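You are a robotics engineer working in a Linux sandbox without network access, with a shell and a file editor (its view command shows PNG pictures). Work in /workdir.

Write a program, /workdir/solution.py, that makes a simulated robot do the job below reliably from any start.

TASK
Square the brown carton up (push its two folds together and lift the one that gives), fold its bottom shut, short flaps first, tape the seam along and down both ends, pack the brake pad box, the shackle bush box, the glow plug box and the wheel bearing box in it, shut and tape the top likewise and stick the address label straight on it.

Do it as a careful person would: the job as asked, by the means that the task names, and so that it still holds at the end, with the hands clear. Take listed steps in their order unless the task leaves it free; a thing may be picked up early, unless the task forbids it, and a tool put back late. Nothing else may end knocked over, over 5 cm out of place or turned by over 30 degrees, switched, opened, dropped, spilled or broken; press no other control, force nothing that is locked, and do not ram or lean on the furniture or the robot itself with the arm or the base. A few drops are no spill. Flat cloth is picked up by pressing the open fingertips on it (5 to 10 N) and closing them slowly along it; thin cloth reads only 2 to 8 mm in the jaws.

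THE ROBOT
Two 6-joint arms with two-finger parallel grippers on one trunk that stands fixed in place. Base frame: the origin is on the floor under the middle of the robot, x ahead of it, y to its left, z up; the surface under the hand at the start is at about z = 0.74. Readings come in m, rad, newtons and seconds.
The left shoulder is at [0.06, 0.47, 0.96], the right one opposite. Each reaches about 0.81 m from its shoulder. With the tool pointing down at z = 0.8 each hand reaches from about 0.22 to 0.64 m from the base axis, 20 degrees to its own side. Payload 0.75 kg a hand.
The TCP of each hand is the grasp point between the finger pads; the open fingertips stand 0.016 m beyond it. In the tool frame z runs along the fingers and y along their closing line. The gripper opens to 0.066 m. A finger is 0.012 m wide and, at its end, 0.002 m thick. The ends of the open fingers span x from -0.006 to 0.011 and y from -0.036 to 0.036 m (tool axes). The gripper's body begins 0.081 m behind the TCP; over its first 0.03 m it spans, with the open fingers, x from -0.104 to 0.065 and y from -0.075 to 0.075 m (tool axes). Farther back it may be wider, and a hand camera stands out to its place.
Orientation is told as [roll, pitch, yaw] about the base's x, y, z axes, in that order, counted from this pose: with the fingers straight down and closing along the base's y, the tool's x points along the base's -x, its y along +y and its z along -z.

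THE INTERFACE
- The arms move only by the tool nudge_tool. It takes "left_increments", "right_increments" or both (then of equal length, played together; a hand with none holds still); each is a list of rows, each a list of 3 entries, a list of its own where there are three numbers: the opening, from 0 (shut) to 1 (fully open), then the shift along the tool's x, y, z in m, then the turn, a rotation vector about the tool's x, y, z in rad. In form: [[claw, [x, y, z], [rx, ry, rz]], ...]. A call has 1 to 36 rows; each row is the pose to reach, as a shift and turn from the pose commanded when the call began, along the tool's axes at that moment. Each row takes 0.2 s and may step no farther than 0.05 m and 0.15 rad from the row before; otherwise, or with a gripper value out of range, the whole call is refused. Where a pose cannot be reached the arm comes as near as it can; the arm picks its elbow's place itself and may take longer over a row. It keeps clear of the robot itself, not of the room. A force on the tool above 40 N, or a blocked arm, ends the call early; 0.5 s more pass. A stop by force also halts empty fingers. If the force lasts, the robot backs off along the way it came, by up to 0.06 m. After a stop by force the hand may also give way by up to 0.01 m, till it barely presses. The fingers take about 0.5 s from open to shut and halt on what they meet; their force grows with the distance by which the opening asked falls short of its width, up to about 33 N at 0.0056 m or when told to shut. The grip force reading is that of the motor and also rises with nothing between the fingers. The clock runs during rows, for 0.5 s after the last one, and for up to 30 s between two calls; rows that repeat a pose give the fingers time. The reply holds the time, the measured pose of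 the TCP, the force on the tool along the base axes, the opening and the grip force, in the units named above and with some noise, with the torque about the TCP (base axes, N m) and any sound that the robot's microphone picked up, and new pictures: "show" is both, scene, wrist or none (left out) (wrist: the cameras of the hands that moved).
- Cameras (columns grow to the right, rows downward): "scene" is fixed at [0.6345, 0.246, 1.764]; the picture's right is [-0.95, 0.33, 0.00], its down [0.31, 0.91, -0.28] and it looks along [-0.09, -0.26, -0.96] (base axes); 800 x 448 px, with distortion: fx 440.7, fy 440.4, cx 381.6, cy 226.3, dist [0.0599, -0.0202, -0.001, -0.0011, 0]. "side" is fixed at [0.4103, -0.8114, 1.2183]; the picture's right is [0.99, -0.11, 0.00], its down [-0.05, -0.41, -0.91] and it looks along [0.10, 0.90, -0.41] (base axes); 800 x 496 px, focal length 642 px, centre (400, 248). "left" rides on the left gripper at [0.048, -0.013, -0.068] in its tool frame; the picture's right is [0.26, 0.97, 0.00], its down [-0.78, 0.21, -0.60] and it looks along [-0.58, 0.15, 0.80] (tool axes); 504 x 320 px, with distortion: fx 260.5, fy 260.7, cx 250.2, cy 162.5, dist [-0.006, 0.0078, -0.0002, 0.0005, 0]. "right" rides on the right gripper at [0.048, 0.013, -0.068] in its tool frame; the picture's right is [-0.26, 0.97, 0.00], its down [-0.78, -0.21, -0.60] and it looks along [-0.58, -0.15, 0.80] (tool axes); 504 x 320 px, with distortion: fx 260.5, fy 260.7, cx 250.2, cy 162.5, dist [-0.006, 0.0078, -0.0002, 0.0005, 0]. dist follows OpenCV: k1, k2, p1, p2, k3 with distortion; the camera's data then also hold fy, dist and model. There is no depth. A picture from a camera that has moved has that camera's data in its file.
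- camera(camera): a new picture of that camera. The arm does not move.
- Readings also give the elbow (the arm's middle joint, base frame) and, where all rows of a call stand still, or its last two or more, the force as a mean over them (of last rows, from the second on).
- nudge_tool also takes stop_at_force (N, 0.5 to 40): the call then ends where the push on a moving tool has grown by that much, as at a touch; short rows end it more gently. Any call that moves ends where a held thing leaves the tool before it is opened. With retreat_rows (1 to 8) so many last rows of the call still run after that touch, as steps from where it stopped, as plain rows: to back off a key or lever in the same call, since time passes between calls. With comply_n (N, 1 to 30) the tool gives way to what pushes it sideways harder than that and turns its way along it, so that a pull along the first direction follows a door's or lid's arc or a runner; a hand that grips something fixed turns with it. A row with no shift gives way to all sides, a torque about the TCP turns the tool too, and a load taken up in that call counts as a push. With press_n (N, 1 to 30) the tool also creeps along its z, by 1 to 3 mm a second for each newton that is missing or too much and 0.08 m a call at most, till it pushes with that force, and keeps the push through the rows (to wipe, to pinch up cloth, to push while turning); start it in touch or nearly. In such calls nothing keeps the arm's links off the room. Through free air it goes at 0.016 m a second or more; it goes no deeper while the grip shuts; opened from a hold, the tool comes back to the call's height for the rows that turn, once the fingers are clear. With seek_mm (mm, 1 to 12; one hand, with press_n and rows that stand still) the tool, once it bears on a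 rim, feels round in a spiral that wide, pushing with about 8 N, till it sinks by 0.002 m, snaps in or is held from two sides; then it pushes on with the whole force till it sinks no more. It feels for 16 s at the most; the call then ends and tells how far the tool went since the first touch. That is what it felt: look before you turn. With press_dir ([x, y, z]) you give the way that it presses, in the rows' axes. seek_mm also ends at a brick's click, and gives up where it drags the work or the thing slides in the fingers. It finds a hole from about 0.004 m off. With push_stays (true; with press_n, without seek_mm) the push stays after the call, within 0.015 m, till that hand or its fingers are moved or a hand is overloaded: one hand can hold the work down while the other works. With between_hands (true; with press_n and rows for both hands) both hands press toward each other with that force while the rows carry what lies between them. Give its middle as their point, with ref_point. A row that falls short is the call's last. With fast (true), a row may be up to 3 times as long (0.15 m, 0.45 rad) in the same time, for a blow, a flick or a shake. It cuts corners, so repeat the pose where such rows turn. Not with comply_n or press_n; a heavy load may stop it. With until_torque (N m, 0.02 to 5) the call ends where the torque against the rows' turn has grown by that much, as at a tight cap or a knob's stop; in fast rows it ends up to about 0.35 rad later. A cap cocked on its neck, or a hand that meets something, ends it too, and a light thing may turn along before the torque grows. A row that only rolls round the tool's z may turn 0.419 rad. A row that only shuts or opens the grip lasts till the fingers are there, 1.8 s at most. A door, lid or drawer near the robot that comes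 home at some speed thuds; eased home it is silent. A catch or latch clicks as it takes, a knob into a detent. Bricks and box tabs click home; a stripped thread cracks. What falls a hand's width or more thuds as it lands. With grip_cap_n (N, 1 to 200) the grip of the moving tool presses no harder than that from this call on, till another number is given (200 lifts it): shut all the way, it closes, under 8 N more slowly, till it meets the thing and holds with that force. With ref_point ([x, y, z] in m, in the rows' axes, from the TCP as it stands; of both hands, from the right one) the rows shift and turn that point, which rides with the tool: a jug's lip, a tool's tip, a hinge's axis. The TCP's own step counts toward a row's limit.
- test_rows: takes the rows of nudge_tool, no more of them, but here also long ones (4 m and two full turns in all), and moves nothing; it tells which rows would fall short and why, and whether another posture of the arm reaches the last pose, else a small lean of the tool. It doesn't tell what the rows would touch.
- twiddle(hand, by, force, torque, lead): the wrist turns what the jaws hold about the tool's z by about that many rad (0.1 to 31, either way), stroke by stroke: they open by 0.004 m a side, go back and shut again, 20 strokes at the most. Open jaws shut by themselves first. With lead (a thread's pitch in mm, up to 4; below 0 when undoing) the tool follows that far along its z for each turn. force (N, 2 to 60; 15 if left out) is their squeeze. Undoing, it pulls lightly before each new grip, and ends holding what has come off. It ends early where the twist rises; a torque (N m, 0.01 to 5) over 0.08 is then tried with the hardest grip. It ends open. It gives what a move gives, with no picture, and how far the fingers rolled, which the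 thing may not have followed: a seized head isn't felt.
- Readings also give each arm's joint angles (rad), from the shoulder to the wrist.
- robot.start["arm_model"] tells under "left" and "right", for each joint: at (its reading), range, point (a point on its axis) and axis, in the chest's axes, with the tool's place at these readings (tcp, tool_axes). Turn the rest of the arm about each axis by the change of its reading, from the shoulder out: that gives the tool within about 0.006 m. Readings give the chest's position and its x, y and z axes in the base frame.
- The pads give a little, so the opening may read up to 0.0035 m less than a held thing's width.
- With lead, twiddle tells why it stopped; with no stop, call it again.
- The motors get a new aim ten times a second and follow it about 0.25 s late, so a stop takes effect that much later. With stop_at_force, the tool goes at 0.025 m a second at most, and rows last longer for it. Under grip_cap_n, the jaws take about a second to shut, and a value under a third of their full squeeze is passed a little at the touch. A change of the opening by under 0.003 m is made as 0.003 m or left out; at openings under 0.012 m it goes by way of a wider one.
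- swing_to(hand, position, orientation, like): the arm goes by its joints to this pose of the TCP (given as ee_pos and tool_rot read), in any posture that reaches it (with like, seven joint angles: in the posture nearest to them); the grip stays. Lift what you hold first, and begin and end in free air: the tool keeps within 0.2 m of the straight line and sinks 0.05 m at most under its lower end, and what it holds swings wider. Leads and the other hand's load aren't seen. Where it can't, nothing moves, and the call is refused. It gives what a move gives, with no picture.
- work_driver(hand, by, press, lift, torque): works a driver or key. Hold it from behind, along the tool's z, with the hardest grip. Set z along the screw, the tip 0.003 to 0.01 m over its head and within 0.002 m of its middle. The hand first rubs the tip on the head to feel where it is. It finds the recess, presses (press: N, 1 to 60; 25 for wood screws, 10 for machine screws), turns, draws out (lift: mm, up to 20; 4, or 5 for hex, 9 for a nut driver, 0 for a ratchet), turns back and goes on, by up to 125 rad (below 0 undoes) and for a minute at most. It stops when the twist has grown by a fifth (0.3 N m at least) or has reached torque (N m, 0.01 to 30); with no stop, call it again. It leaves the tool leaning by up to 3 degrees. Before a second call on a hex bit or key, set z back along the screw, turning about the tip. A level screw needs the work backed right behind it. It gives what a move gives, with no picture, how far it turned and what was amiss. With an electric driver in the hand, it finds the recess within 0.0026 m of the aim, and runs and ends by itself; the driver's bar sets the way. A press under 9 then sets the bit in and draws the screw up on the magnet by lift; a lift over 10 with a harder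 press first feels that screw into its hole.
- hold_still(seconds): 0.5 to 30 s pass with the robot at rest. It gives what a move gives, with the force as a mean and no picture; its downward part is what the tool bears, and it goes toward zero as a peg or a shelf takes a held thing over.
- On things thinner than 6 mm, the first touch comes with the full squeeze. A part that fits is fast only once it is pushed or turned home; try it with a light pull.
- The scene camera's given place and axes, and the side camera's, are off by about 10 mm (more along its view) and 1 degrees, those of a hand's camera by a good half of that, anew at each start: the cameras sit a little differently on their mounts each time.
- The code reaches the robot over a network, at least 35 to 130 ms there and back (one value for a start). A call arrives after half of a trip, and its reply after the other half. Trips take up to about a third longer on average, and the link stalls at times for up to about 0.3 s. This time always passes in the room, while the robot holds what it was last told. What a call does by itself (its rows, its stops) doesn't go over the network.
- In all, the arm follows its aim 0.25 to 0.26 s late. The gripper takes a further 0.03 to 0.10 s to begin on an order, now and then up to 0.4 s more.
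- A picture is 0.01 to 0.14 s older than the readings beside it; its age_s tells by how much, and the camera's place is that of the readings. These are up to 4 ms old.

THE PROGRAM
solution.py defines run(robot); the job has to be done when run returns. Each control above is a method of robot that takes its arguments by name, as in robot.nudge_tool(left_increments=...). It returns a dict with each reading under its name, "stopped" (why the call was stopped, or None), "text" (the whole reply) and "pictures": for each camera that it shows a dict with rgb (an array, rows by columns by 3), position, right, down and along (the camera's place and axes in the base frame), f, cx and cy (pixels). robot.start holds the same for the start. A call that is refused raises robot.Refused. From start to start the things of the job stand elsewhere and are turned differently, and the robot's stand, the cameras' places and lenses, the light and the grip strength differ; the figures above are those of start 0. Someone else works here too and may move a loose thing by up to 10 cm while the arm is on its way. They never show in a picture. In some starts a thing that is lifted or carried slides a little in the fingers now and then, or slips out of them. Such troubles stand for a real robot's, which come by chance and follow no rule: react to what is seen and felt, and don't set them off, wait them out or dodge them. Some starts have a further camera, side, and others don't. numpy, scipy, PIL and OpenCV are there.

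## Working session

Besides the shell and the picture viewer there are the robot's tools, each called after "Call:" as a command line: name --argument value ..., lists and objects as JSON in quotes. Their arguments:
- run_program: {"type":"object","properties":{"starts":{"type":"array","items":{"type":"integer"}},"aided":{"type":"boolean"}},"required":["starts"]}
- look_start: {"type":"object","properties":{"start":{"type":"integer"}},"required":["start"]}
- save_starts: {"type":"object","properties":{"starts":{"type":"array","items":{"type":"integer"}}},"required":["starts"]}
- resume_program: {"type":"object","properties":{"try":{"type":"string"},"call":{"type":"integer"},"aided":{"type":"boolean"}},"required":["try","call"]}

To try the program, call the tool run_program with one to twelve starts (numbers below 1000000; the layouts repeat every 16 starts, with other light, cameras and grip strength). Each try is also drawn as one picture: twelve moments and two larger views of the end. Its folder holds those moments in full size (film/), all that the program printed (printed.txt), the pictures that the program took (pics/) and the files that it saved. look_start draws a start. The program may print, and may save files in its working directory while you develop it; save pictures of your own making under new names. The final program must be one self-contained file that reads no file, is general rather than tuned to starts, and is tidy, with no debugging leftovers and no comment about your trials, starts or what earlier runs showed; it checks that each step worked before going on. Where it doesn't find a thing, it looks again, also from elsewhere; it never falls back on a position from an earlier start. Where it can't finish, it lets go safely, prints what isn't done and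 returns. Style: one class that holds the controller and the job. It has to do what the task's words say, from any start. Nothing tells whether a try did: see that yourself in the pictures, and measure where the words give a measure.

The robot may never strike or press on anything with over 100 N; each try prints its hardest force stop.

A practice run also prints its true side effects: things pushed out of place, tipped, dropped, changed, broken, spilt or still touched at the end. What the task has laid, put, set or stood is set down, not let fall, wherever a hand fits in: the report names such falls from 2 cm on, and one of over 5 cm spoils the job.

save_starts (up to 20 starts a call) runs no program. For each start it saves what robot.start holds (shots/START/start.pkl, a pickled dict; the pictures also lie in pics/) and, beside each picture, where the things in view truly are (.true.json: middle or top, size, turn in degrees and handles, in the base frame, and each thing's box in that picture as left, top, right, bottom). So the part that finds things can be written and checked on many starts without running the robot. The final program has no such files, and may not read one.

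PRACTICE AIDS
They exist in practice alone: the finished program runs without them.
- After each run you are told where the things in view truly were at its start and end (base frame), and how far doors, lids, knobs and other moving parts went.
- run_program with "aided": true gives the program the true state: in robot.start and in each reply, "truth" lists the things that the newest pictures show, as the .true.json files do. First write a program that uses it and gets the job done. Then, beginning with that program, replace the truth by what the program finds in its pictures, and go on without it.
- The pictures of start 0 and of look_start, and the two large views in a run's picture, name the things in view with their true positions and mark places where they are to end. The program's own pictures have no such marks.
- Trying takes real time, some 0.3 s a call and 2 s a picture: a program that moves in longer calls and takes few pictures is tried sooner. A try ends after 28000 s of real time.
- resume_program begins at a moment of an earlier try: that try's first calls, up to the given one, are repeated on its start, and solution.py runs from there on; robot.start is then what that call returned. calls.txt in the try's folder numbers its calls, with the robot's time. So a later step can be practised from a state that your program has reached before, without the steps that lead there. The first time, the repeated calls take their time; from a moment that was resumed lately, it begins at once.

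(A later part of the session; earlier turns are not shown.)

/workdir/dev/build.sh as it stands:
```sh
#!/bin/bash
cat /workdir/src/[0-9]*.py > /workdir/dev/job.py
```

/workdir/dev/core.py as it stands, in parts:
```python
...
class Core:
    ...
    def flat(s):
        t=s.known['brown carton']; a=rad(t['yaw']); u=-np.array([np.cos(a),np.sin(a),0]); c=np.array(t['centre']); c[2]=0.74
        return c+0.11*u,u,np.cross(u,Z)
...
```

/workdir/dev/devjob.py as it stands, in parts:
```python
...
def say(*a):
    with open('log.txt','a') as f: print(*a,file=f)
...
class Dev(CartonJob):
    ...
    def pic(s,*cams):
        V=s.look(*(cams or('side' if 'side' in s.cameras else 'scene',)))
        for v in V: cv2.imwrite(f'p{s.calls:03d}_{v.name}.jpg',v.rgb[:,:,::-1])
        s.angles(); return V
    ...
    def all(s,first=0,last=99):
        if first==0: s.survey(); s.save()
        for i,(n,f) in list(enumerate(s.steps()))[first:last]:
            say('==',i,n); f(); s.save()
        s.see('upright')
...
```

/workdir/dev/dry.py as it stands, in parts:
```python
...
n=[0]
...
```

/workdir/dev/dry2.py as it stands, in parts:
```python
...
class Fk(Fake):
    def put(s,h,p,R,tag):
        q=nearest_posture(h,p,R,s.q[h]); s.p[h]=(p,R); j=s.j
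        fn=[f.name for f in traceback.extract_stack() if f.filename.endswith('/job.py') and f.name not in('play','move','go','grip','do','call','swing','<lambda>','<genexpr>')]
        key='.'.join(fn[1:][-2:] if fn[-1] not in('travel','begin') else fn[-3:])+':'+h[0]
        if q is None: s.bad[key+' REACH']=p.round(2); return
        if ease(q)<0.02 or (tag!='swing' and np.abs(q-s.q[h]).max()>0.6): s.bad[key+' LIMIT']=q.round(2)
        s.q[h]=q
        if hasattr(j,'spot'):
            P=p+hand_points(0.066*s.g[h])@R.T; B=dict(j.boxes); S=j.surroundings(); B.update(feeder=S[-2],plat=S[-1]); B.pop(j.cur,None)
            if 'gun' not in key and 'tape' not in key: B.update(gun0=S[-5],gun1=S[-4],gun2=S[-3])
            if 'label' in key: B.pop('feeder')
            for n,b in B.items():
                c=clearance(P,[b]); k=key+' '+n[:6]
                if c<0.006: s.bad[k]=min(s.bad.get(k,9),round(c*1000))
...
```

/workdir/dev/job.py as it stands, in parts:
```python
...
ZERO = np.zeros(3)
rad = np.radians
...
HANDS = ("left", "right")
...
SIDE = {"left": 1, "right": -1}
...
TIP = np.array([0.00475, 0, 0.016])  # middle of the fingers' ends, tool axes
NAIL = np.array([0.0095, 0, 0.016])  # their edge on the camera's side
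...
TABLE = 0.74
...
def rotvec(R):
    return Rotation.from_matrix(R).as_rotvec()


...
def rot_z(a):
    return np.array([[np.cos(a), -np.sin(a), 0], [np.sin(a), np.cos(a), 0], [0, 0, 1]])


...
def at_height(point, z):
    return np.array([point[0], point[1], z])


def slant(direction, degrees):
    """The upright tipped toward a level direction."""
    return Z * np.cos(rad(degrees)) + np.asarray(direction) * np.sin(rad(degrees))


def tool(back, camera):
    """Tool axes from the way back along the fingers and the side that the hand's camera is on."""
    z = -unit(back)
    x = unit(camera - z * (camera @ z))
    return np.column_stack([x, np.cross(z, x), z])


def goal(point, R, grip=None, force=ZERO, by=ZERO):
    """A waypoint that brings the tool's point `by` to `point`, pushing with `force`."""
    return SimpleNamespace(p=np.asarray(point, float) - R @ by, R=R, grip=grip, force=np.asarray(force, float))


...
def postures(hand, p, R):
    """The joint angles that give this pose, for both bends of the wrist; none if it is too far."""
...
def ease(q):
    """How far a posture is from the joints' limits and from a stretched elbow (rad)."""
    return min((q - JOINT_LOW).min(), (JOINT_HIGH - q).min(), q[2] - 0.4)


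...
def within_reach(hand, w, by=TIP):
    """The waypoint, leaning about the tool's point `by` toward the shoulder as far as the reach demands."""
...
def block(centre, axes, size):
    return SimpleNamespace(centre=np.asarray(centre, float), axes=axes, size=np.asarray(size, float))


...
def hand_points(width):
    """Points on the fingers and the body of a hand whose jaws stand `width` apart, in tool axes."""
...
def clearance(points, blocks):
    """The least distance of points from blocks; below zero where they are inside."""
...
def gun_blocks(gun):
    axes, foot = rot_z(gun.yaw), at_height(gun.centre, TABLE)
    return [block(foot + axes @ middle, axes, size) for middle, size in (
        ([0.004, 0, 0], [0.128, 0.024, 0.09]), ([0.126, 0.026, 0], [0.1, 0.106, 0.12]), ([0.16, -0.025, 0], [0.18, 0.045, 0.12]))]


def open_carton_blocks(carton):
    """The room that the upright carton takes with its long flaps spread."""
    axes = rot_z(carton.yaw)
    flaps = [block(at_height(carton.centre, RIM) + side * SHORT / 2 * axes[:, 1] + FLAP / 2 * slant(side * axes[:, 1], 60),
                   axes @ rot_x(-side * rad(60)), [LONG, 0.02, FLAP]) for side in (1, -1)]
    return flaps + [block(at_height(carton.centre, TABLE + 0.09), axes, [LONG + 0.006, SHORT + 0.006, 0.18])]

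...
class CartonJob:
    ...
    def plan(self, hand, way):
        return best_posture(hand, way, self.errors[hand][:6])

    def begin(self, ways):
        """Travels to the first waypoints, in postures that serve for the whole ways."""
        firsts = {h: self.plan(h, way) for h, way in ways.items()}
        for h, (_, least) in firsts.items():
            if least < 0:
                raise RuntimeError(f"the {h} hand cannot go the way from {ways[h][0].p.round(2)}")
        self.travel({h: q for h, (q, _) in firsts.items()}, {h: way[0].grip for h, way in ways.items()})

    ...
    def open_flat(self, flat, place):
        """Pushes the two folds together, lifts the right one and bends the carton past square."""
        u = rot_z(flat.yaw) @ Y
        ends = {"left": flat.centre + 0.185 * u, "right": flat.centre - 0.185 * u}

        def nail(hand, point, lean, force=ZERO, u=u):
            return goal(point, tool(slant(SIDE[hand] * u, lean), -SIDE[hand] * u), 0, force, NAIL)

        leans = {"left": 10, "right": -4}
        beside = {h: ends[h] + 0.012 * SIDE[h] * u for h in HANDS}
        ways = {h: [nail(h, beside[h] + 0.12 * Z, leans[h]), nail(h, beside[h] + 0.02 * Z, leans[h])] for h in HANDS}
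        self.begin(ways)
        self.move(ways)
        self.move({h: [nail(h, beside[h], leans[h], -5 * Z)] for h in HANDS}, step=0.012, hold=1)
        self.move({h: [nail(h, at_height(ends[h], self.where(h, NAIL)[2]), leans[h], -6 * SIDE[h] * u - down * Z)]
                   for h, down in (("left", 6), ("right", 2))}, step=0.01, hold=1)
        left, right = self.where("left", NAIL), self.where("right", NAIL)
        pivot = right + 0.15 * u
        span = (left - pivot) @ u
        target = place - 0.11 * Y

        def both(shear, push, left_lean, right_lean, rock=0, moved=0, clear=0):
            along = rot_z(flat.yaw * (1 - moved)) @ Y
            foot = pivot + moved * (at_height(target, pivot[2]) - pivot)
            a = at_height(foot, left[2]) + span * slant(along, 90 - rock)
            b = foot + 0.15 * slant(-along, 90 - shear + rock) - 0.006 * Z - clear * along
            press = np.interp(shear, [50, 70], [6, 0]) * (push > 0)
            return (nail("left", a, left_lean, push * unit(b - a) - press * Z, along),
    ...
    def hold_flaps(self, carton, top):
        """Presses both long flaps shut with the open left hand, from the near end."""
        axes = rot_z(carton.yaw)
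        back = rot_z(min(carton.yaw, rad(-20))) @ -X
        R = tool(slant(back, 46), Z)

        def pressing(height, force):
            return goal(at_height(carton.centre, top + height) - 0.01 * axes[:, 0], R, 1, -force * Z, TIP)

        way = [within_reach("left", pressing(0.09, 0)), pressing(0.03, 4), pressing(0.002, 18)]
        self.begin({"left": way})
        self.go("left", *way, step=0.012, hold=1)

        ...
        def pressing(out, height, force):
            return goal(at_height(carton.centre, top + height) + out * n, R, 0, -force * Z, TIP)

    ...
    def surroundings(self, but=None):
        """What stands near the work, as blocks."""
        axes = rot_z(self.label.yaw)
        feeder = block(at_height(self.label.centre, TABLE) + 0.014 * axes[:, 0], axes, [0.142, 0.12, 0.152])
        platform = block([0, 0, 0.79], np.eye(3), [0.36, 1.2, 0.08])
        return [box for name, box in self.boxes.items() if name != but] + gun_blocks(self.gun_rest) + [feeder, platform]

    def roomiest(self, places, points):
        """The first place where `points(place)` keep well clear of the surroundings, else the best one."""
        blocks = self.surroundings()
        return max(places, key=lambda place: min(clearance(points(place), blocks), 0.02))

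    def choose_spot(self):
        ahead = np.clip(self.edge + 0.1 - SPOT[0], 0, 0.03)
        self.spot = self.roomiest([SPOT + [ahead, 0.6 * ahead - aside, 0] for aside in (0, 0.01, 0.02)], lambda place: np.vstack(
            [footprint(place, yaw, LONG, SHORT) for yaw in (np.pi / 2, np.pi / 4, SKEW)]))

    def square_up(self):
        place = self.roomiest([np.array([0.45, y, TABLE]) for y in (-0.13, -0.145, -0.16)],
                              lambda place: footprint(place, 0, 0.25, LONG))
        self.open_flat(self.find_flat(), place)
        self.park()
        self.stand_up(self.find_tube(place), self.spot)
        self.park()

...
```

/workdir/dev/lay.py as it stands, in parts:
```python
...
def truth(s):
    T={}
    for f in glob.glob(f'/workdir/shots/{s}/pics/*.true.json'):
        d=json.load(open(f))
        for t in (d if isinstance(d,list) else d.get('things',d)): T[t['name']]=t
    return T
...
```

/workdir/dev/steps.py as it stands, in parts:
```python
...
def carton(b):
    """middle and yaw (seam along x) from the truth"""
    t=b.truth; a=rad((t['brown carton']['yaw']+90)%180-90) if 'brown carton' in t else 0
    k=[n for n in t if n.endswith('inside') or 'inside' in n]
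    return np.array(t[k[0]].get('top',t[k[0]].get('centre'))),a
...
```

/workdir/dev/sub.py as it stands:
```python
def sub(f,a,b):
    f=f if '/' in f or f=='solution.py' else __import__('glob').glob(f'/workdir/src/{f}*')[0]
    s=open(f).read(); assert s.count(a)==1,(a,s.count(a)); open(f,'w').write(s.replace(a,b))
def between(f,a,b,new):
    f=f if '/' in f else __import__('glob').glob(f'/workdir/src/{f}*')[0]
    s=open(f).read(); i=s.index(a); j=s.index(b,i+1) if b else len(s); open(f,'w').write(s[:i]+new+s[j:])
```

View /workdir/v/m.png

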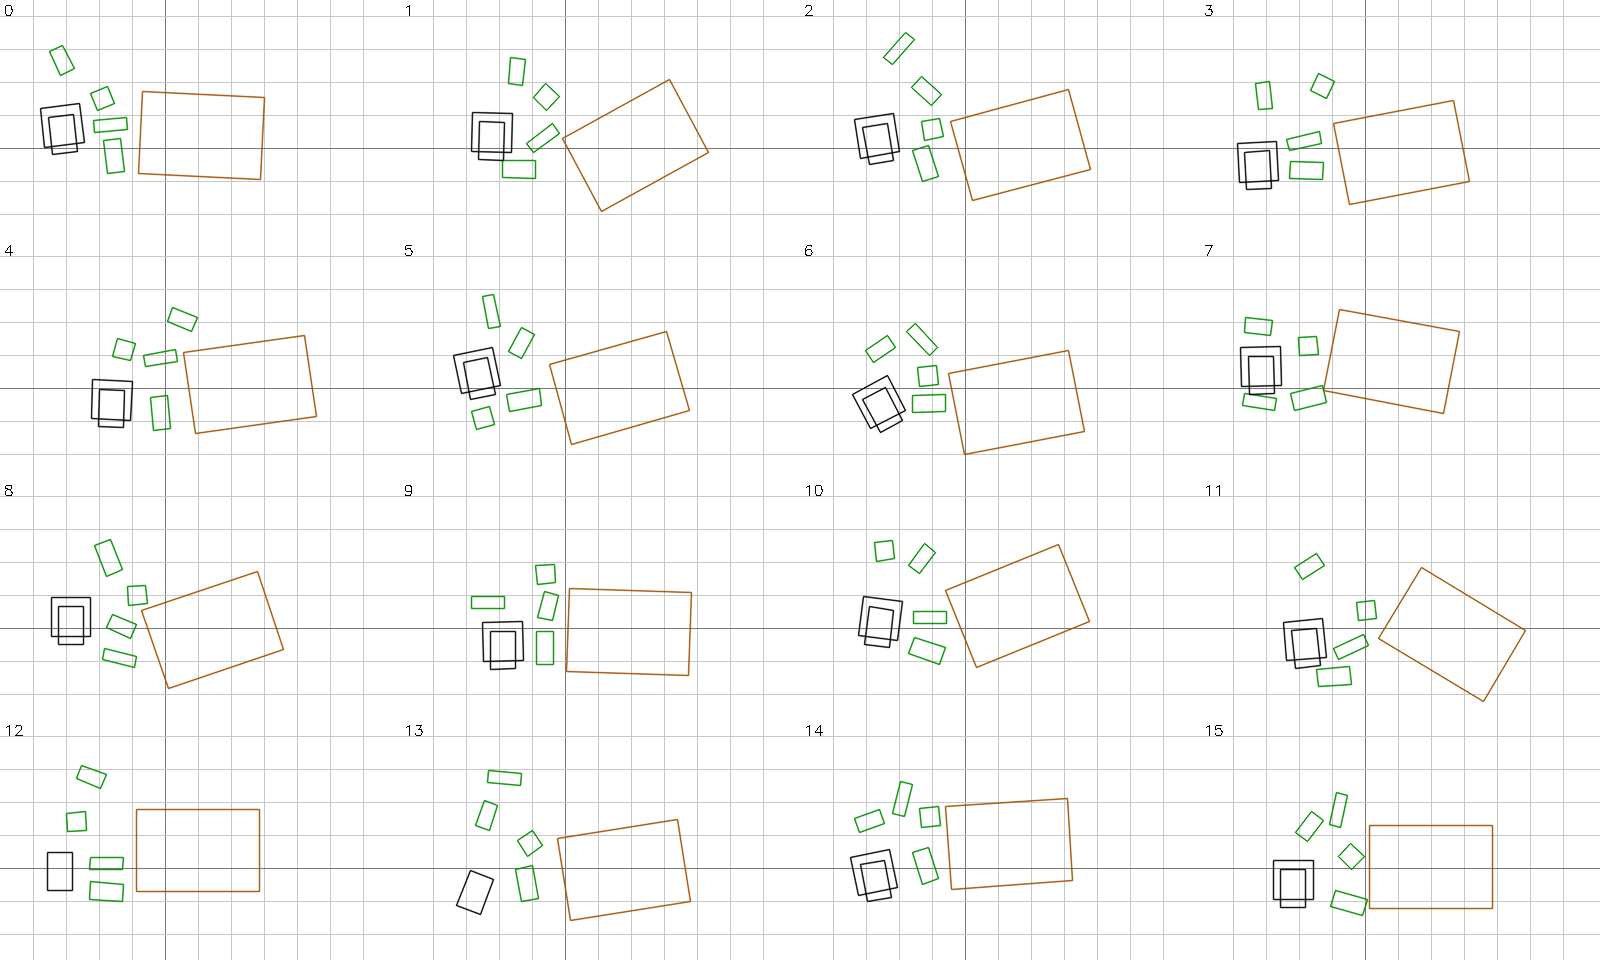

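```bash
cd /workdir; python3 - <<'E'
import sys; sys.path.insert(0,'dev')
from sub import *
sub('60','''        u = rot_z(flat.yaw) @ Y
        ends = {"left": flat.centre + 0.185 * u, "right": flat.centre - 0.185 * u}

        def nail(hand, point, lean, force=ZERO, u=u):
            return goal(point, tool(slant(SIDE[hand] * u, lean), -SIDE[hand] * u), 0, force, NAIL)

        leans = {"left": 10, "right": -4}
        beside = {h: ends[h] + 0.012 * SIDE[h] * u for h in HANDS}
        ways = {h: [nail(h, beside[h] + 0.12 * Z, leans[h]), nail(h, beside[h] + 0.02 * Z, leans[h])] for h in HANDS}
''','''        v, u, _ = rot_z(flat.yaw).T
        leans = {"left": 10, "right": -4}

        def nail(hand, point, lean, force=ZERO, u=u):
            return within_reach(hand, goal(point, tool(slant(SIDE[hand] * u, lean), -SIDE[hand] * u), 0, force, NAIL), NAIL)

        def landed(offset):
            poses = [nail(h, flat.centre + offset * v + 0.197 * SIDE[h] * u, leans[h]) for h in HANDS]
            return np.vstack([w.p + hand_points(0) @ w.R.T for w in poses])

        offset = self.roomiest((0, -0.015, 0.015, -0.03, 0.03), landed, 0.004)
        ends = {h: flat.centre + offset * v + 0.185 * SIDE[h] * u for h in HANDS}
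        beside = {h: ends[h] + 0.012 * SIDE[h] * u for h in HANDS}
        ways = {h: [nail(h, beside[h] + 0.12 * Z, leans[h]), nail(h, beside[h] + 0.02 * Z, leans[h])] for h in HANDS}
''')
sub('60','target = place - 0.11 * Y','target = place - 0.11 * Y + offset * X')
sub('90','''    def roomiest(self, places, points):''','''    def roomiest(self, places, points, enough=0.02):''')
sub('90','blocks), 0.02))','blocks), enough))')
sub('90','SPOT[0], 0, 0.03)','SPOT[0], 0, 0.01)')
sub('90','np.array([0.45, y, TABLE])','np.array([0.455, y, TABLE])')
sub('15','''    return [block(foot + axes @ middle, axes, size) for middle, size in (
        ([0.004, 0, 0], [0.128, 0.024, 0.09]), ([0.126, 0.026, 0], [0.1, 0.106, 0.12]), ([0.16, -0.025, 0], [0.18, 0.045, 0.12]))]''',
'''    return [block(foot + axes @ middle, axes @ rot_z(rad(turn)), size) for middle, turn, size in (
        ([0.004, 0, 0], 0, [0.128, 0.024, 0.09]), ([0.16, -0.025, 0], 0, [0.18, 0.045, 0.12]),
        *[([0.126, 0.026, 0], turn, [0.106, 0.044, 0.12]) for turn in (0, 45, 90, 135)])]''')
sub('dev/dry2.py',"B.update(gun0=S[-5],gun1=S[-4],gun2=S[-3])","B.update({f'gun{i}':S[-8+i] for i in range(6)})")
sub('dev/dry2.py',"k=key+' '+n[:6]","k=key+' '+(n[:3] if n[:3]=='gun' else n[:6])")
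E
bash dev/build.sh; (python3 dev/dry2.py 0 1 2 3 4 5 6 7 > /tmp/a.txt 2>&1 & python3 dev/dry2.py 8 9 10 11 12 13 14 15 > /tmp/b.txt 2>&1; wait); cat /tmp/a.txt /tmp/b.txt | cut -c1-420
```

```text
0 spot [ 0.395 -0.129] t791 bl[0.35 0.01]1s bP0s sl[0.35 0.01]0s sP0s gl[0.35 0.01]1s gP0s wl[0.35 0.03]0s wP0s {'open_flat:l brake ': 4, 'stand_up:r plat': 0}
1 spot [ 0.385 -0.135] t811 bl[0.35 0.01]0s bP0s sl[0.35 0.01]0s sP0s gl[0.35 0.01]0s gP0s wl[0.35 0.01]0s wP0s {'open_flat:l LIMIT': array([ 1.09,  0.72,  1.66, -3.1 , -0.05, -0.04]), 'stand_up:r plat': 0, 'hold_flaps:l plat': 2}
2 spot [ 0.385 -0.135] t831 bl[0.35 0.01]0s bP0s sl[0.35 0.01]0s sP0s gl[ 0.35 -0.01]0s gP0s wl[0.35 0.01]0s wP0s {'open_flat:r gun': -4, 'stand_up:r plat': 0, 'hold_flaps:l plat': 1}
3 spot [ 0.385 -0.135] t783 bl[0.35 0.03]2s bP0s sl[0.35 0.03]1s sP0s gl[0.35 0.03]1s gP0s wl[0.35 0.05]3s wP0s {'open_flat:l brake ': 6, 'stand_up:r plat': 0, 'hold_flaps:l plat': 1}
  FAIL the left hand cannot go the way from [ 0.36 -0.15  1.01] ['<lambda>', 'tape', 'hold_flaps']
4 spot [ 0.385 -0.155] t171 {'open_flat:r gun': 5, 'open_flat:l feeder': 4, 'stand_up:r plat': 1}
5 spot [ 0.385 -0.135] t840 bl[0.35 0.01]0s bP0s sl[0.35 0.01]0s sP0s gl[0.35 0.01]0s gP0s wl[0.35 0.01]0s wP0s {'open_flat:l brake ': 5, 'stand_up:r plat': 0, 'hold_flaps:l plat': 1}
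6 spot [ 0.385 -0.135] t812 bP0s sl[0.35 0.01]0s sP0s gl[0.35 0.01]0s gP0s wl[0.35 0.01]0s wP0s {'open_flat:l feeder': 4, 'stand_up:r plat': 0, 'hold_flaps:l plat': 1}
7 spot [ 0.395 -0.129] t788 bl[0.35 0.01]1s bP0s sl[0.35 0.01]1s sP0s gl[0.35 0.01]6s gP0s wl[0.35 0.03]0s wP0s {'open_flat:l wheel ': 3, 'stand_up:r plat': 0, 'move_box.pick:l feeder': -3}
8 spot [ 0.385 -0.135] t805 bl[0.35 0.01]0s bP0s sl[0.35 0.01]0s sP0s gP0s wl[0.35 0.01]0s wP0s {'stand_up:r plat': 0, 'hold_flaps:l plat': 1}
9 spot [ 0.385 -0.135] t838 bl[0.35 0.01]1s bP0s sl[0.35 0.01]0s sP0s gl[0.35 0.01]0s gP0s wl[0.35 0.01]0s wP0s {'open_flat:l brake ': 0, 'open_flat:l shackl': 0, 'open_flat:l feeder': 0, 'stand_up:r plat': 0, 'hold_flaps:l plat': 1}
10 spot [ 0.385 -0.135] t786 bP0s sl[0.35 0.01]0s sP0s gl[0.35 0.01]0s gP0s wl[0.35 0.01]0s wP0s {'stand_up:r plat': 0, 'hold_flaps:l plat': 1}
  FAIL the left hand cannot reach [ 0.5  -0.09  0.76] ['square_up', 'open_flat', 'move']
11 spot [ 0.385 -0.155] t16 {}
12 spot [ 0.385 -0.135] t783 bl[0.35 0.03]1s bP0s sl[0.35 0.03]1s sP0s gl[0.35 0.03]1s gP0s wl[0.35 0.05]3s wP0s {'open_flat:l glow p': 2, 'stand_up:r plat': 0, 'hold_flaps:l plat': 1}
13 spot [ 0.385 -0.135] t824 bl[0.35 0.01]0s bP0s sl[0.35 0.01]0s sP0s gl[0.35 0.01]0s gP0s wl[0.35 0.01]0s wP0s {'stand_up:r plat': 0, 'hold_flaps:l plat': 1}
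14 spot [ 0.385 -0.135] t843 bl[0.35 0.01]0s bP0s sl[0.35 0.01]0s sP0s gl[0.35 0.01]0s gP0s wl[0.35 0.01]0s wP0s {'open_flat:l brake ': 2, 'stand_up:r plat': 0, 'hold_flaps:l plat': 1}
15 spot [ 0.385 -0.145] t761 bP0s sl[0.35 0.01]0s sP0s gl[0.35 0.01]0s gP0s wP0s {'stand_up:r plat': 0, 'hold_flaps:l plat': 1}
```

```bash
cd /workdir; cat > dev/t.py <<'E'
import sys; sys.path.insert(0,'/workdir/dev')
from devjob import *
from lay import truth,flat
for L in (11,1,4):
    LF,u=flat(truth(L)); LF=at_height(LF,TABLE); v=np.cross(u,Z); print(L,LF,u)
    for off in (0,-0.03):
      for d,z in ((0.012,0.12),(0.012,0.02),(0.012,0),(0,0),(-0.012,0)):
        w0=goal(LF+off*v+d*u+z*Z,tool(slant(u,10),-u),0,ZERO,NAIL); w=within_reach('left',w0,NAIL)
        print(off,d,z,w.p,np.degrees(np.linalg.norm(rotvec(w.R@w0.R.T))).round(),[(q.round(2),round(ease(q),2)) for q in postures('left',w.p,w.R)][:1])
E
python3 dev/t.py
```

```text
11 [ 0.477 -0.106  0.74 ] [ 0.515  0.857 -0.   ]
0 0.012 0.12 [ 0.484 -0.08   0.87 ] 28.0 [(array([0.87, 1.06, 0.57, 0.19, 0.97, 1.88]), np.float64(0.16))]
0 0.012 0.02 [ 0.483 -0.079  0.769] 34.0 [(array([0.88, 1.11, 0.86, 0.27, 0.53, 1.77]), np.float64(0.12))]
0 0.012 0 [ 0.483 -0.079  0.748] 38.0 [(array([0.88, 1.12, 0.95, 0.34, 0.37, 1.69]), np.float64(0.11))]
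0 0 0 [ 0.476 -0.089  0.747] 42.0 [(array([0.9 , 1.11, 0.99, 0.44, 0.26, 1.61]), np.float64(0.11))]
0 -0.012 0 [ 0.477 -0.106  0.754] 0.0 []
-0.03 0.012 0.12 [ 0.46  -0.066  0.872] 20.0 [(array([0.88, 1.04, 0.56, 0.18, 1.14, 1.9 ]), np.float64(0.16))]
-0.03 0.012 0.02 [ 0.46  -0.065  0.771] 22.0 [(array([0.88, 1.11, 0.76, 0.21, 0.83, 1.84]), np.float64(0.11))]
-0.03 0.012 0 [ 0.459 -0.065  0.751] 24.0 [(array([0.89, 1.12, 0.83, 0.23, 0.72, 1.82]), np.float64(0.1))]
-0.03 0 0 [ 0.453 -0.075  0.751] 26.0 [(array([0.9 , 1.12, 0.85, 0.23, 0.67, 1.82]), np.float64(0.1))]
-0.03 -0.012 0 [ 0.446 -0.085  0.75 ] 28.0 [(array([0.92, 1.12, 0.87, 0.24, 0.61, 1.83]), np.float64(0.11))]
1 [ 0.32  -0.051  0.74 ] [-0.482  0.876 -0.   ]
0 0.012 0.12 [ 0.306 -0.025  0.864] 36.0 [(array([ 1.11,  0.45,  1.85, -0.17,  0.04, -2.93]), np.float64(0.12))]
0 0.012 0.02 [ 0.306 -0.025  0.767] 28.0 [(array([ 1.11,  0.69,  1.75, -0.17,  0.04, -2.94]), np.float64(0.12))]
0 0.012 0 [ 0.306 -0.025  0.747] 28.0 [(array([ 1.11,  0.74,  1.74, -2.13,  0.01, -0.97]), np.float64(0.48))]
0 0 0 [ 0.312 -0.036  0.747] 28.0 [(array([ 1.11,  0.76,  1.69, -0.2 ,  0.03, -2.9 ]), np.float64(0.15))]
0 -0.012 0 [ 0.317 -0.046  0.746] 30.0 [(array([ 1.11,  0.79,  1.65, -1.23,  0.01, -1.88]), np.float64(0.43))]
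-0.03 0.012 0.12 [ 0.28  -0.039  0.865] 34.0 [(array([ 1.17,  0.46,  1.81, -0.15,  0.1 , -2.91]), np.float64(0.15))]
-0.03 0.012 0.02 [ 0.28  -0.04   0.767] 26.0 [(array([ 1.17,  0.69,  1.72, -0.14,  0.1 , -2.91]), np.float64(0.14))]
-0.03 0.012 0 [ 0.28  -0.04   0.748] 24.0 [(array([ 1.17,  0.74,  1.68, -0.12,  0.12, -2.93]), np.float64(0.12))]
-0.03 0 0 [ 0.286 -0.05   0.747] 26.0 [(array([ 1.17,  0.77,  1.65, -0.15,  0.1 , -2.91]), np.float64(0.15))]
-0.03 -0.012 0 [ 0.292 -0.061  0.747] 26.0 [(array([ 1.16,  0.8 ,  1.59, -0.11,  0.13, -2.95]), np.float64(0.11))]
4 [ 0.387 -0.074  0.74 ] [-0.139  0.99  -0.   ]
0 0.012 0.12 [ 0.383 -0.05   0.874] 0.0 [(array([0.99, 0.97, 0.64, 0.08, 1.38, 2.69]), np.float64(0.24))]
0 0.012 0.02 [ 0.383 -0.05   0.774] 0.0 [(array([0.99, 1.07, 0.77, 0.08, 1.14, 2.67]), np.float64(0.15))]
0 0.012 0 [ 0.383 -0.05   0.754] 0.0 [(array([0.99, 1.1 , 0.77, 0.08, 1.11, 2.67]), np.float64(0.12))]
0 0 0 [ 0.384 -0.061  0.753] 4.0 [(array([1.  , 1.09, 0.81, 0.09, 1.01, 2.68]), np.float64(0.13))]
0 -0.012 0 [ 0.386 -0.073  0.753] 6.0 [(array([1.01, 1.11, 0.77, 0.08, 0.99, 2.69]), np.float64(0.11))]
-0.03 0.012 0.12 [ 0.354 -0.054  0.874] 0.0 [(array([1.04, 0.89, 0.79, 0.07, 1.3 , 2.74]), np.float64(0.32))]
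-0.03 0.012 0.02 [ 0.354 -0.054  0.774] 0.0 [(array([1.04, 1.01, 0.9 , 0.08, 1.07, 2.72]), np.float64(0.22))]
-0.03 0.012 0 [ 0.354 -0.054  0.754] 0.0 [(array([1.04, 1.04, 0.9 , 0.08, 1.04, 2.71]), np.float64(0.18))]
-0.03 0 0 [ 0.355 -0.066  0.754] 0.0 [(array([1.05, 1.1 , 0.79, 0.07, 1.1 , 2.73]), np.float64(0.12))]
-0.03 -0.012 0 [ 0.356 -0.077  0.753] 4.0 [(array([1.05, 1.09, 0.82, 0.08, 1.  , 2.73]), np.float64(0.14))]
```

```bash
cd /workdir; python3 - <<'E'
import sys; sys.path.insert(0,'dev')
from sub import *
between('60','        def nail(hand','        ends = {h','''        def nail(hand, point, lean, force=ZERO, u=u):
            camera = u if hand == "right" else -rot_z(min(np.arctan2(-u[0], u[1]), rad(8))) @ Y
            return within_reach(hand, goal(point, tool(slant(SIDE[hand] * u, lean), camera), 0, force, NAIL), NAIL)

        def awkward(offset):
            poses = [nail(h, flat.centre + offset * v + 0.197 * SIDE[h] * u, leans[h]) for h in HANDS]
            room = clearance(np.vstack([w.p + hand_points(0) @ w.R.T for w in poses]), self.surroundings())
            return abs(offset) + 10 * max(0.004 - room, 0) + 0.3 * abs(poses[0].R[:, 2] @ v)

        offset = min((0, -0.015, 0.015, -0.03, 0.03), key=awkward)
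''')
sub('90','''    def roomiest(self, places, points, enough=0.02):''','''    def roomiest(self, places, points):''')
sub('90','blocks), enough))','blocks), 0.02))')
between('64','        axes = rot_z(carton.yaw)\n        back','        self.begin({"left": way})','''        def pressing(turn, height, force):
            point = at_height(carton.centre, top + height) - 0.01 * rot_z(carton.yaw) @ X
            return goal(point, tool(slant(rot_z(rad(turn)) @ -X, 46), Z), 1, -force * Z, TIP)

        way = self.easiest("left", [[within_reach("left", pressing(turn, 0.09, 0)), pressing(turn, 0.03, 4),
                                     pressing(turn, 0.002, 18)] for turn in (-22, -26, -30, -34)])
''')
sub('40','''    def begin(self, ways):''','''    def easiest(self, hand, ways):
        """The first of the ways that a hand can go with ease, else the best."""
        return max(ways, key=lambda way: min(self.plan(hand, way)[1], 0.06))

    def begin(self, ways):''')
E
bash dev/build.sh; (python3 dev/dry2.py 1 4 7 > /tmp/a.txt 2>&1 & python3 dev/dry2.py 11 9 15 > /tmp/b.txt 2>&1; wait); cat /tmp/a.txt /tmp/b.txt | cut -c1-420
cat > solution.py <<'E'
import sys; sys.path.insert(0,'/workdir/dev')
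from devjob import *
def run(robot):
    j=Dev(robot); j.showcams=()
    try: j.all()
    except Exception: say(traceback.format_exc()[-900:]); j.pic('scene')
E
```

```text
1 spot [ 0.385 -0.135] t812 bl[0.35 0.01]0s bP0s sl[0.35 0.01]0s sP0s gl[0.35 0.01]0s gP0s wl[0.35 0.01]0s wP0s {'stand_up:r plat': 0, 'hold_flaps:l plat': 3}
4 spot [ 0.385 -0.155] t809 bP0s sr[0.35 0.01]1s sP0s gl[0.35 0.03]0s gP0s wl[0.35 0.01]0s wP0s {'open_flat:r gun': 5, 'open_flat:l feeder': 4, 'stand_up:r plat': 1, 'hold_flaps:l plat': 3, 'run_tape.hold_side:l feeder': 5}
7 spot [ 0.395 -0.129] t788 bl[0.35 0.01]1s bP0s sl[0.35 0.01]0s sP0s gl[0.35 0.01]5s gP0s wl[0.35 0.03]0s wP0s {'open_flat:l wheel ': 0, 'open_flat:l feeder': 0, 'stand_up:r plat': 0, 'move_box.pick:l feeder': -3}
  FAIL the left hand cannot reach [ 0.5  -0.09  0.76] ['square_up', 'open_flat', 'move']
11 spot [ 0.385 -0.155] t16 {}
9 spot [ 0.385 -0.135] t838 bl[0.35 0.01]1s bP0s sl[0.35 0.01]0s sP0s gl[0.35 0.01]0s gP0s wl[0.35 0.01]0s wP0s {'open_flat:l brake ': 0, 'open_flat:l shackl': 0, 'open_flat:l feeder': 0, 'stand_up:r plat': 0, 'hold_flaps:l plat': 3}
15 spot [ 0.385 -0.145] t762 bP0s sl[0.35 0.01]0s sP0s gl[0.35 0.01]0s gP0s wP0s {'open_flat:l wheel ': 2, 'stand_up:r plat': 0, 'hold_flaps:l plat': 3}
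```

```bash
cd /workdir; python3 - <<'E'
import sys; sys.path.insert(0,'dev')
from sub import *
sub('60','''            return abs(offset) + 10 * max(0.004 - room, 0) + 0.3 * abs(poses[0].R[:, 2] @ v)''',
'''            strain = sum(self.plan(h, [w])[1] < 0.05 for h, w in zip(HANDS, poses))
            return abs(offset) + 10 * max(0.004 - room, 0) + 0.3 * abs(poses[0].R[:, 2] @ v) + strain''')
E
bash dev/build.sh; python3 dev/dry2.py 11 | cut -c1-420
```

```text
11 spot [ 0.385 -0.155] t758 bP0s sl[ 0.29 -0.01]2s sP0s gP0s wP0s {'open_flat:l wheel ': -2, 'open_flat:r plat': 5, 'stand_up:r plat': 1, 'move_box.pick:r feeder': 4, 'hold_flaps:l plat': 3}
```

Call:
run_program --starts '[0,1,11,4]' --aided true

```text
start 0: the program ran to its end; ended at 244 s after 140 calls; force stops 0; side effects: none; picture: runs/112_start0/film.png
truly, at the start (base frame, m): brown carton middle [0.443, -0.035, 0.742], turned -93.0 degrees; brake pad box middle [0.378, 0.154, 0.759], turned -174.0 degrees; brown carton inside top [0.398, -0.033, 0.818], turned -93.0 degrees; shackle bush box middle [0.668, 0.313, 0.76], turned -154.0 degrees; glow plug box middle [0.472, 0.165, 0.752], turned -85.0 degrees; wheel bearing box middle [0.551, 0.189, 0.751], turned 22.0 degrees; address label middle [0.443, 0.309, 0.815], turned -83.0 degrees; label feeder middle [0.469, 0.312, 0.777], turned -83.0 degrees; brown carton back bottom flap middle [0.346, -0.18, 0.751], turned to 0.0 degrees (shut 90.0, open 0.0); brown carton front bottom flap middle [0.354, -0.03, 0.742], turned to 0.0 degrees (shut 90.0, open 0.0); brown carton left bottom flap middle [0.36, 0.004, 0.748], turned to 0.0 degrees (shut 90.0, open 0.0); brown carton right bottom flap middle [0.349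, -0.215, 0.744], turned to -0.0 degrees (shut 90.0, open 0.0); brown carton back wall middle [0.435, -0.185, 0.751], turned to 178.0 degrees (shut 90.0, open 0.0); brown carton left wall middle [0.445, 0.0, 0.748], turned to 2.0 degrees (shut 90.0, open 0.0); brown carton right wall middle [0.433, -0.22, 0.744], turned to 2.0 degrees (shut 90.0, open 0.0); brown carton back top flap middle [0.524, -0.189, 0.751], turned to 0.0 degrees (shut 90.0, open 0.0)
truly, at the end (base frame, m): brown carton middle [0.347, -0.258, 0.866], turned -23.0 degrees; brake pad box middle [0.378, 0.154, 0.759], turned -174.0 degrees; brown carton inside top [0.376, -0.187, 0.911], turned -23.0 degrees; shackle bush box middle [0.668, 0.313, 0.76], turned -154.0 degrees; glow plug box middle [0.472, 0.165, 0.752], turned -85.0 degrees; wheel bearing box middle [0.551, 0.189, 0.751], turned 22.0 degrees; address label middle [0.443, 0.309, 0.815], turned -83.0 degrees; brown carton front bottom flap middle [0.356, -0.235, 0.946], turned to 41.0 degrees (shut 90.0, open 0.0); brown carton right bottom flap middle [0.448, -0.215, 0.914], turned to 89.3 degrees (shut 90.0, open 0.0); brown carton back bottom flap middle [0.411, -0.119, 0.955], turned to 1.4 degrees (shut 90.0, open 0.0); seventeen millimetre socket middle [0.367, -0.479, 0.76], turned -90.0 degrees; brown carton right wall middle [0.483, -0.231, 0.866], turned to 87.4 degrees (shut 90.0, open 0.0); brown carton left bottom flap middle [0.311, -0.161, 0.914], turned to 89.5 degrees (shut 90.0, open 0.0); fifteen millimetre socket middle [0.367, -0.535, 0.76], turned -90.0 degrees; label feeder middle [0.469, 0.312, 0.777], turned -83.0 degrees; nineteen millimetre socket middle [0.367, -0.591, 0.761], turned -90.0 degrees
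truly, parts that move: brown carton back bottom flap turns from 90 (shut) to 0 (open) degrees: 0 at the start, -3.6 to 1.5 on the way, 1.4 at the end; brown carton front bottom flap turns from 90 (shut) to 0 (open) degrees: 0 at the start, 0 to 83.4 on the way, 41 at the end; brown carton left bottom flap turns from 90 (shut) to 0 (open) degrees: 0 at the start, 0 to 158.4 on the way, 89.5 at the end; brown carton right bottom flap turns from 90 (shut) to 0 (open) degrees: -0 at the start, -0 to 164.9 on the way, 89.3 at the end; brown carton back wall turns from 90 (shut) to 0 (open) degrees: 178 at the start, 45 to 178 on the way, 92.6 at the end; brown carton left wall turns from 90 (shut) to 0 (open) degrees: 2 at the start, 2 to 135 on the way, 87.4 at the end; brown carton right wall turns from 90 (shut) to 0 (open) degrees: 2 at the start, 2 to 135 on the way, 87.4 at the end; brown carton back top flap turns from 90 (shut) to 0 (open) degrees: 0 at the start, -2.2 to 0.9 on the way, -0.5 at the end

start 1: the program ran to its end; ended at 85 s after 49 calls; force stops 0; side effects: none; picture: runs/112_start1/film.png
truly, at the start (base frame, m): brake pad box middle [0.337, 0.139, 0.759], turned -91.0 degrees; brown carton inside top [0.334, -0.169, 0.818], turned -61.0 degrees; shackle bush box middle [0.633, 0.146, 0.76], turned -6.0 degrees; glow plug box middle [0.431, 0.067, 0.752], turned -54.0 degrees; wheel bearing box middle [0.556, 0.057, 0.751], turned 138.0 degrees; address label middle [0.423, 0.222, 0.815], turned -92.0 degrees; label feeder middle [0.449, 0.221, 0.777], turned -92.0 degrees; brown carton back wall middle [0.445, -0.279, 0.751], turned to 178.0 degrees (shut 90.0, open 0.0); brown carton back top flap middle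 [0.523, -0.237, 0.751], turned to 0.0 degrees (shut 90.0, open 0.0); brown carton right wall middle [0.462, -0.31, 0.744], turned to 2.0 degrees (shut 90.0, open 0.0); brown carton back bottom flap middle [0.367, -0.322, 0.751], turned to 0.0 degrees (shut 90.0, open 0.0); brown carton right top flap middle [0.536, -0.269, 0.744], turned to -0.0 degrees (shut 90.0, open 0.0); brown carton right bottom flap middle [0.387, -0.351, 0.744], turned to -0.0 degrees (shut 90.0, open 0.0); brown carton left wall middle [0.356, -0.117, 0.748], turned to 2.0 degrees (shut 90.0, open 0.0); brown carton front top flap middle [0.451, -0.105, 0.742], turned to 0.0 degrees (shut 90.0, open 0.0); brown carton front bottom flap middle [0.295, -0.191, 0.742], turned to 0.0 degrees (shut 90.0, open 0.0)
truly, at the end (base frame, m): brown carton middle [0.366, -0.141, 0.742], turned -61.0 degrees; brake pad box middle [0.337, 0.139, 0.759], turned -91.0 degrees; brown carton inside top [0.327, -0.163, 0.818], turned -61.0 degrees; shackle bush box middle [0.633, 0.146, 0.76], turned -6.0 degrees; glow plug box middle [0.431, 0.067, 0.752], turned -54.0 degrees; wheel bearing box middle [0.556, 0.057, 0.751], turned 138.0 degrees; address label middle [0.423, 0.222, 0.815], turned -92.0 degrees; brown carton left wall middle [0.349, -0.111, 0.748], turned to 2.0 degrees (shut 90.0, open 0.0); brown carton right wall middle [0.457, -0.303, 0.744], turned to 2.0 degrees (shut 90.0, open 0.0); brown carton left top flap middle [0.423, -0.069, 0.748], turned to 0.0 degrees (shut 90.0, open 0.0); red tape gun middle [0.459, -0.481, 0.769], turned 2.0 degrees; brown carton right top flap middle [0.531, -0.261, 0.744], turned to -0.0 degrees (shut 90.0, open 0.0); brown carton back wall middle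 [0.44, -0.272, 0.751], turned to 178.0 degrees (shut 90.0, open 0.0); brown carton right bottom flap middle [0.383, -0.344, 0.744], turned to -0.0 degrees (shut 90.0, open 0.0); brown carton left bottom flap middle [0.275, -0.152, 0.748], turned to 0.0 degrees (shut 90.0, open 0.0); brown carton front top flap middle [0.444, -0.098, 0.742], turned to 0.0 degrees (shut 90.0, open 0.0)
truly, parts that move: brown carton back wall turns from 90 (shut) to 0 (open) degrees: 178 at the start, 178 to 178 on the way, 178 at the end; brown carton back top flap turns from 90 (shut) to 0 (open) degrees: 0 at the start, 0 to 0 on the way, 0 at the end; brown carton right wall turns from 90 (shut) to 0 (open) degrees: 2 at the start, 2 to 2 on the way, 2 at the end; brown carton back bottom flap turns from 90 (shut) to 0 (open) degrees: 0 at the start, 0 to 0 on the way, 0 at the end; brown carton right top flap turns from 90 (shut) to 0 (open) degrees: -0 at the start, -0 to -0 on the way, -0 at the end; brown carton right bottom flap turns from 90 (shut) to 0 (open) degrees: -0 at the start, -0 to -0 on the way, -0 at the end; brown carton left wall turns from 90 (shut) to 0 (open) degrees: 2 at the start, 2 to 2 on the way, 2 at the end; brown carton front top flap turns from 90 (shut) to 0 (open) degrees: 0 at the start, 0 to 0 on the way, 0 at the end

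start 11: the program ran to its end; ended at 87 s after 49 calls; force stops 0; side effects: none; picture: runs/112_start11/film.png
truly, at the start (base frame, m): brown carton middle [0.42, -0.2, 0.742], turned -121.0 degrees; brake pad box middle [0.254, 0.094, 0.759], turned 94.0 degrees; brown carton inside top [0.382, -0.177, 0.818], turned -121.0 degrees; shackle bush box middle [0.588, 0.168, 0.76], turned 123.0 degrees; glow plug box middle [0.345, 0.042, 0.752], turned 115.0 degrees; wheel bearing box middle [0.454, -0.004, 0.751], turned -84.0 degrees; address label middle [0.34, 0.179, 0.815], turned -85.0 degrees; label feeder middle [0.366, 0.182, 0.777], turned -85.0 degrees; brown carton back bottom flap middle [0.268, -0.284, 0.751], turned to 0.0 degrees (shut 90.0, open 0.0); brown carton back wall middle [0.344, -0.329, 0.751], turned to 178.0 degrees (shut 90.0, open 0.0); brown carton front bottom flap middle [0.344, -0.155, 0.742], turned to 0.0 degrees (shut 90.0, open 0.0); brown carton left bottom flap middle [0.365, -0.126, 0.748], turned to 0.0 degrees (shut 90.0, open 0.0); brown carton left wall middle [0.438, -0.169, 0.748], turned to 2.0 degrees (shut 90.0, open 0.0); brown carton right bottom flap middle [0.253, -0.316, 0.744], turned to -0.0 degrees (shut 90.0, open 0.0); brown carton right wall middle [0.326, -0.359, 0.744], turned to 2.0 degrees (shut 90.0, open 0.0); brown carton back top flap middle [0.421, -0.374, 0.751], turned to 0.0 degrees (shut 90.0, open 0.0)
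truly, at the end (base frame, m): brown carton middle [0.42, -0.2, 0.742], turned -121.0 degrees; brake pad box middle [0.254, 0.094, 0.759], turned 94.0 degrees; brown carton inside top [0.382, -0.177, 0.818], turned -121.0 degrees; shackle bush box middle [0.588, 0.168, 0.76], turned 123.0 degrees; glow plug box middle [0.345, 0.042, 0.752], turned 115.0 degrees; wheel bearing box middle [0.454, -0.004, 0.751], turned -84.0 degrees; address label middle [0.34, 0.179, 0.815], turned -85.0 degrees; brown carton right wall middle [0.326, -0.359, 0.744], turned to 2.0 degrees (shut 90.0, open 0.0); brown carton left wall middle [0.438, -0.169, 0.748], turned to 2.0 degrees (shut 90.0, open 0.0); brown carton left bottom flap middle [0.365, -0.126, 0.748], turned to 0.0 degrees (shut 90.0, open 0.0); brown carton right bottom flap middle [0.253, -0.316, 0.744], turned to -0.0 degrees (shut 90.0, open 0.0); brown carton back wall middle [0.344, -0.329, 0.751], turned to 178.0 degrees (shut 90.0, open 0.0); brown carton back bottom flap middle [0.268, -0.284, 0.751], turned to 0.0 degrees (shut 90.0, open 0.0); brown carton front bottom flap middle [0.344, -0.155, 0.742], turned to 0.0 degrees (shut 90.0, open 0.0); brown carton right top flap middle [0.4, -0.402, 0.744], turned to -0.0 degrees (shut 90.0, open 0.0); brown carton left top flap middle [0.511, -0.213, 0.748], turned to 0.0 degrees (shut 90.0, open 0.0)
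truly, parts that move: brown carton back bottom flap turns from 90 (shut) to 0 (open) degrees: 0 at the start, 0 to 0 on the way, 0 at the end; brown carton back wall turns from 90 (shut) to 0 (open) degrees: 178 at the start, 178 to 178 on the way, 178 at the end; brown carton front bottom flap turns from 90 (shut) to 0 (open) degrees: 0 at the start, 0 to 0 on the way, 0 at the end; brown carton left bottom flap turns from 90 (shut) to 0 (open) degrees: 0 at the start, 0 to 0 on the way, 0 at the end; brown carton left wall turns from 90 (shut) to 0 (open) degrees: 2 at the start, 2 to 2 on the way, 2 at the end; brown carton right bottom flap turns from 90 (shut) to 0 (open) degrees: -0 at the start, -0 to -0 on the way, -0 at the end; brown carton right wall turns from 90 (shut) to 0 (open) degrees: 2 at the start, 2 to 2 on the way, 2 at the end; brown carton back top flap turns from 90 (shut) to 0 (open) degrees: 0 at the start, 0 to 0 on the way, 0 at the end

start 4: the program ran to its end; ended at 80 s after 48 calls; force stops 1, the hardest at 40 N; side effects: none; picture: runs/112_start4/film.png
truly, at the start (base frame, m): brown carton middle [0.402, -0.183, 0.742], turned -82.0 degrees; brake pad box middle [0.326, 0.013, 0.759], turned -175.0 degrees; brown carton inside top [0.358, -0.189, 0.818], turned -82.0 degrees; shackle bush box middle [0.609, -0.052, 0.76], turned -112.0 degrees; glow plug box middle [0.492, 0.014, 0.752], turned -80.0 degrees; wheel bearing box middle [0.518, 0.124, 0.751], turned -15.0 degrees; address label middle [0.339, 0.163, 0.815], turned -92.0 degrees; brown carton back wall middle [0.423, -0.331, 0.751], turned to 178.0 degrees (shut 90.0, open 0.0); brown carton back top flap middle [0.511, -0.319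, 0.751], turned to 0.0 degrees (shut 90.0, open 0.0); label feeder middle [0.365, 0.162, 0.777], turned -92.0 degrees; brown carton right wall middle [0.428, -0.366, 0.744], turned to 2.0 degrees (shut 90.0, open 0.0); brown carton back bottom flap middle [0.336, -0.344, 0.751], turned to 0.0 degrees (shut 90.0, open 0.0); brown carton right bottom flap middle [0.344, -0.378, 0.744], turned to -0.0 degrees (shut 90.0, open 0.0); brown carton front top flap middle [0.49, -0.171, 0.742], turned to 0.0 degrees (shut 90.0, open 0.0); brown carton left wall middle [0.397, -0.148, 0.748], turned to 2.0 degrees (shut 90.0, open 0.0); brown carton left top flap middle [0.481, -0.136, 0.748], turned to 0.0 degrees (shut 90.0, open 0.0)
truly, at the end (base frame, m): brown carton middle [0.402, -0.183, 0.742], turned -82.0 degrees; brake pad box middle [0.326, 0.013, 0.759], turned -175.0 degrees; brown carton inside top [0.358, -0.189, 0.818], turned -82.0 degrees; shackle bush box middle [0.609, -0.052, 0.76], turned -112.0 degrees; glow plug box middle [0.492, 0.014, 0.752], turned -80.0 degrees; wheel bearing box middle [0.518, 0.124, 0.751], turned -15.0 degrees; address label middle [0.339, 0.163, 0.815], turned -92.0 degrees; red tape gun middle [0.459, -0.531, 0.769], turned 2.0 degrees; brown carton left wall middle [0.397, -0.148, 0.748], turned to 2.0 degrees (shut 90.0, open 0.0); brown carton right wall middle [0.428, -0.366, 0.744], turned to 2.0 degrees (shut 90.0, open 0.0); brown carton right bottom flap middle [0.344, -0.378, 0.744], turned to -0.0 degrees (shut 90.0, open 0.0); brown carton left bottom flap middle [0.313, -0.16, 0.748], turned to 0.0 degrees (shut 90.0, open 0.0); brown carton back wall middle [0.423, -0.331, 0.751], turned to 178.0 degrees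 (shut 90.0, open 0.0); brown carton left top flap middle [0.481, -0.136, 0.748], turned to 0.0 degrees (shut 90.0, open 0.0); brown carton back bottom flap middle [0.336, -0.344, 0.751], turned to 0.0 degrees (shut 90.0, open 0.0); brown carton front bottom flap middle [0.314, -0.196, 0.742], turned to 0.0 degrees (shut 90.0, open 0.0)
truly, parts that move: brown carton back wall turns from 90 (shut) to 0 (open) degrees: 178 at the start, 178 to 178 on the way, 178 at the end; brown carton back top flap turns from 90 (shut) to 0 (open) degrees: 0 at the start, 0 to 0 on the way, 0 at the end; brown carton right wall turns from 90 (shut) to 0 (open) degrees: 2 at the start, 2 to 2 on the way, 2 at the end; brown carton back bottom flap turns from 90 (shut) to 0 (open) degrees: 0 at the start, 0 to 0 on the way, 0 at the end; brown carton right bottom flap turns from 90 (shut) to 0 (open) degrees: -0 at the start, -0 to -0 on the way, -0 at the end; brown carton front top flap turns from 90 (shut) to 0 (open) degrees: 0 at the start, 0 to 0 on the way, 0 at the end; brown carton left wall turns from 90 (shut) to 0 (open) degrees: 2 at the start, 2 to 2 on the way, 2 at the end; brown carton left top flap turns from 90 (shut) to 0 (open) degrees: 0 at the start, 0 to 0 on the way, 0 at the end
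```

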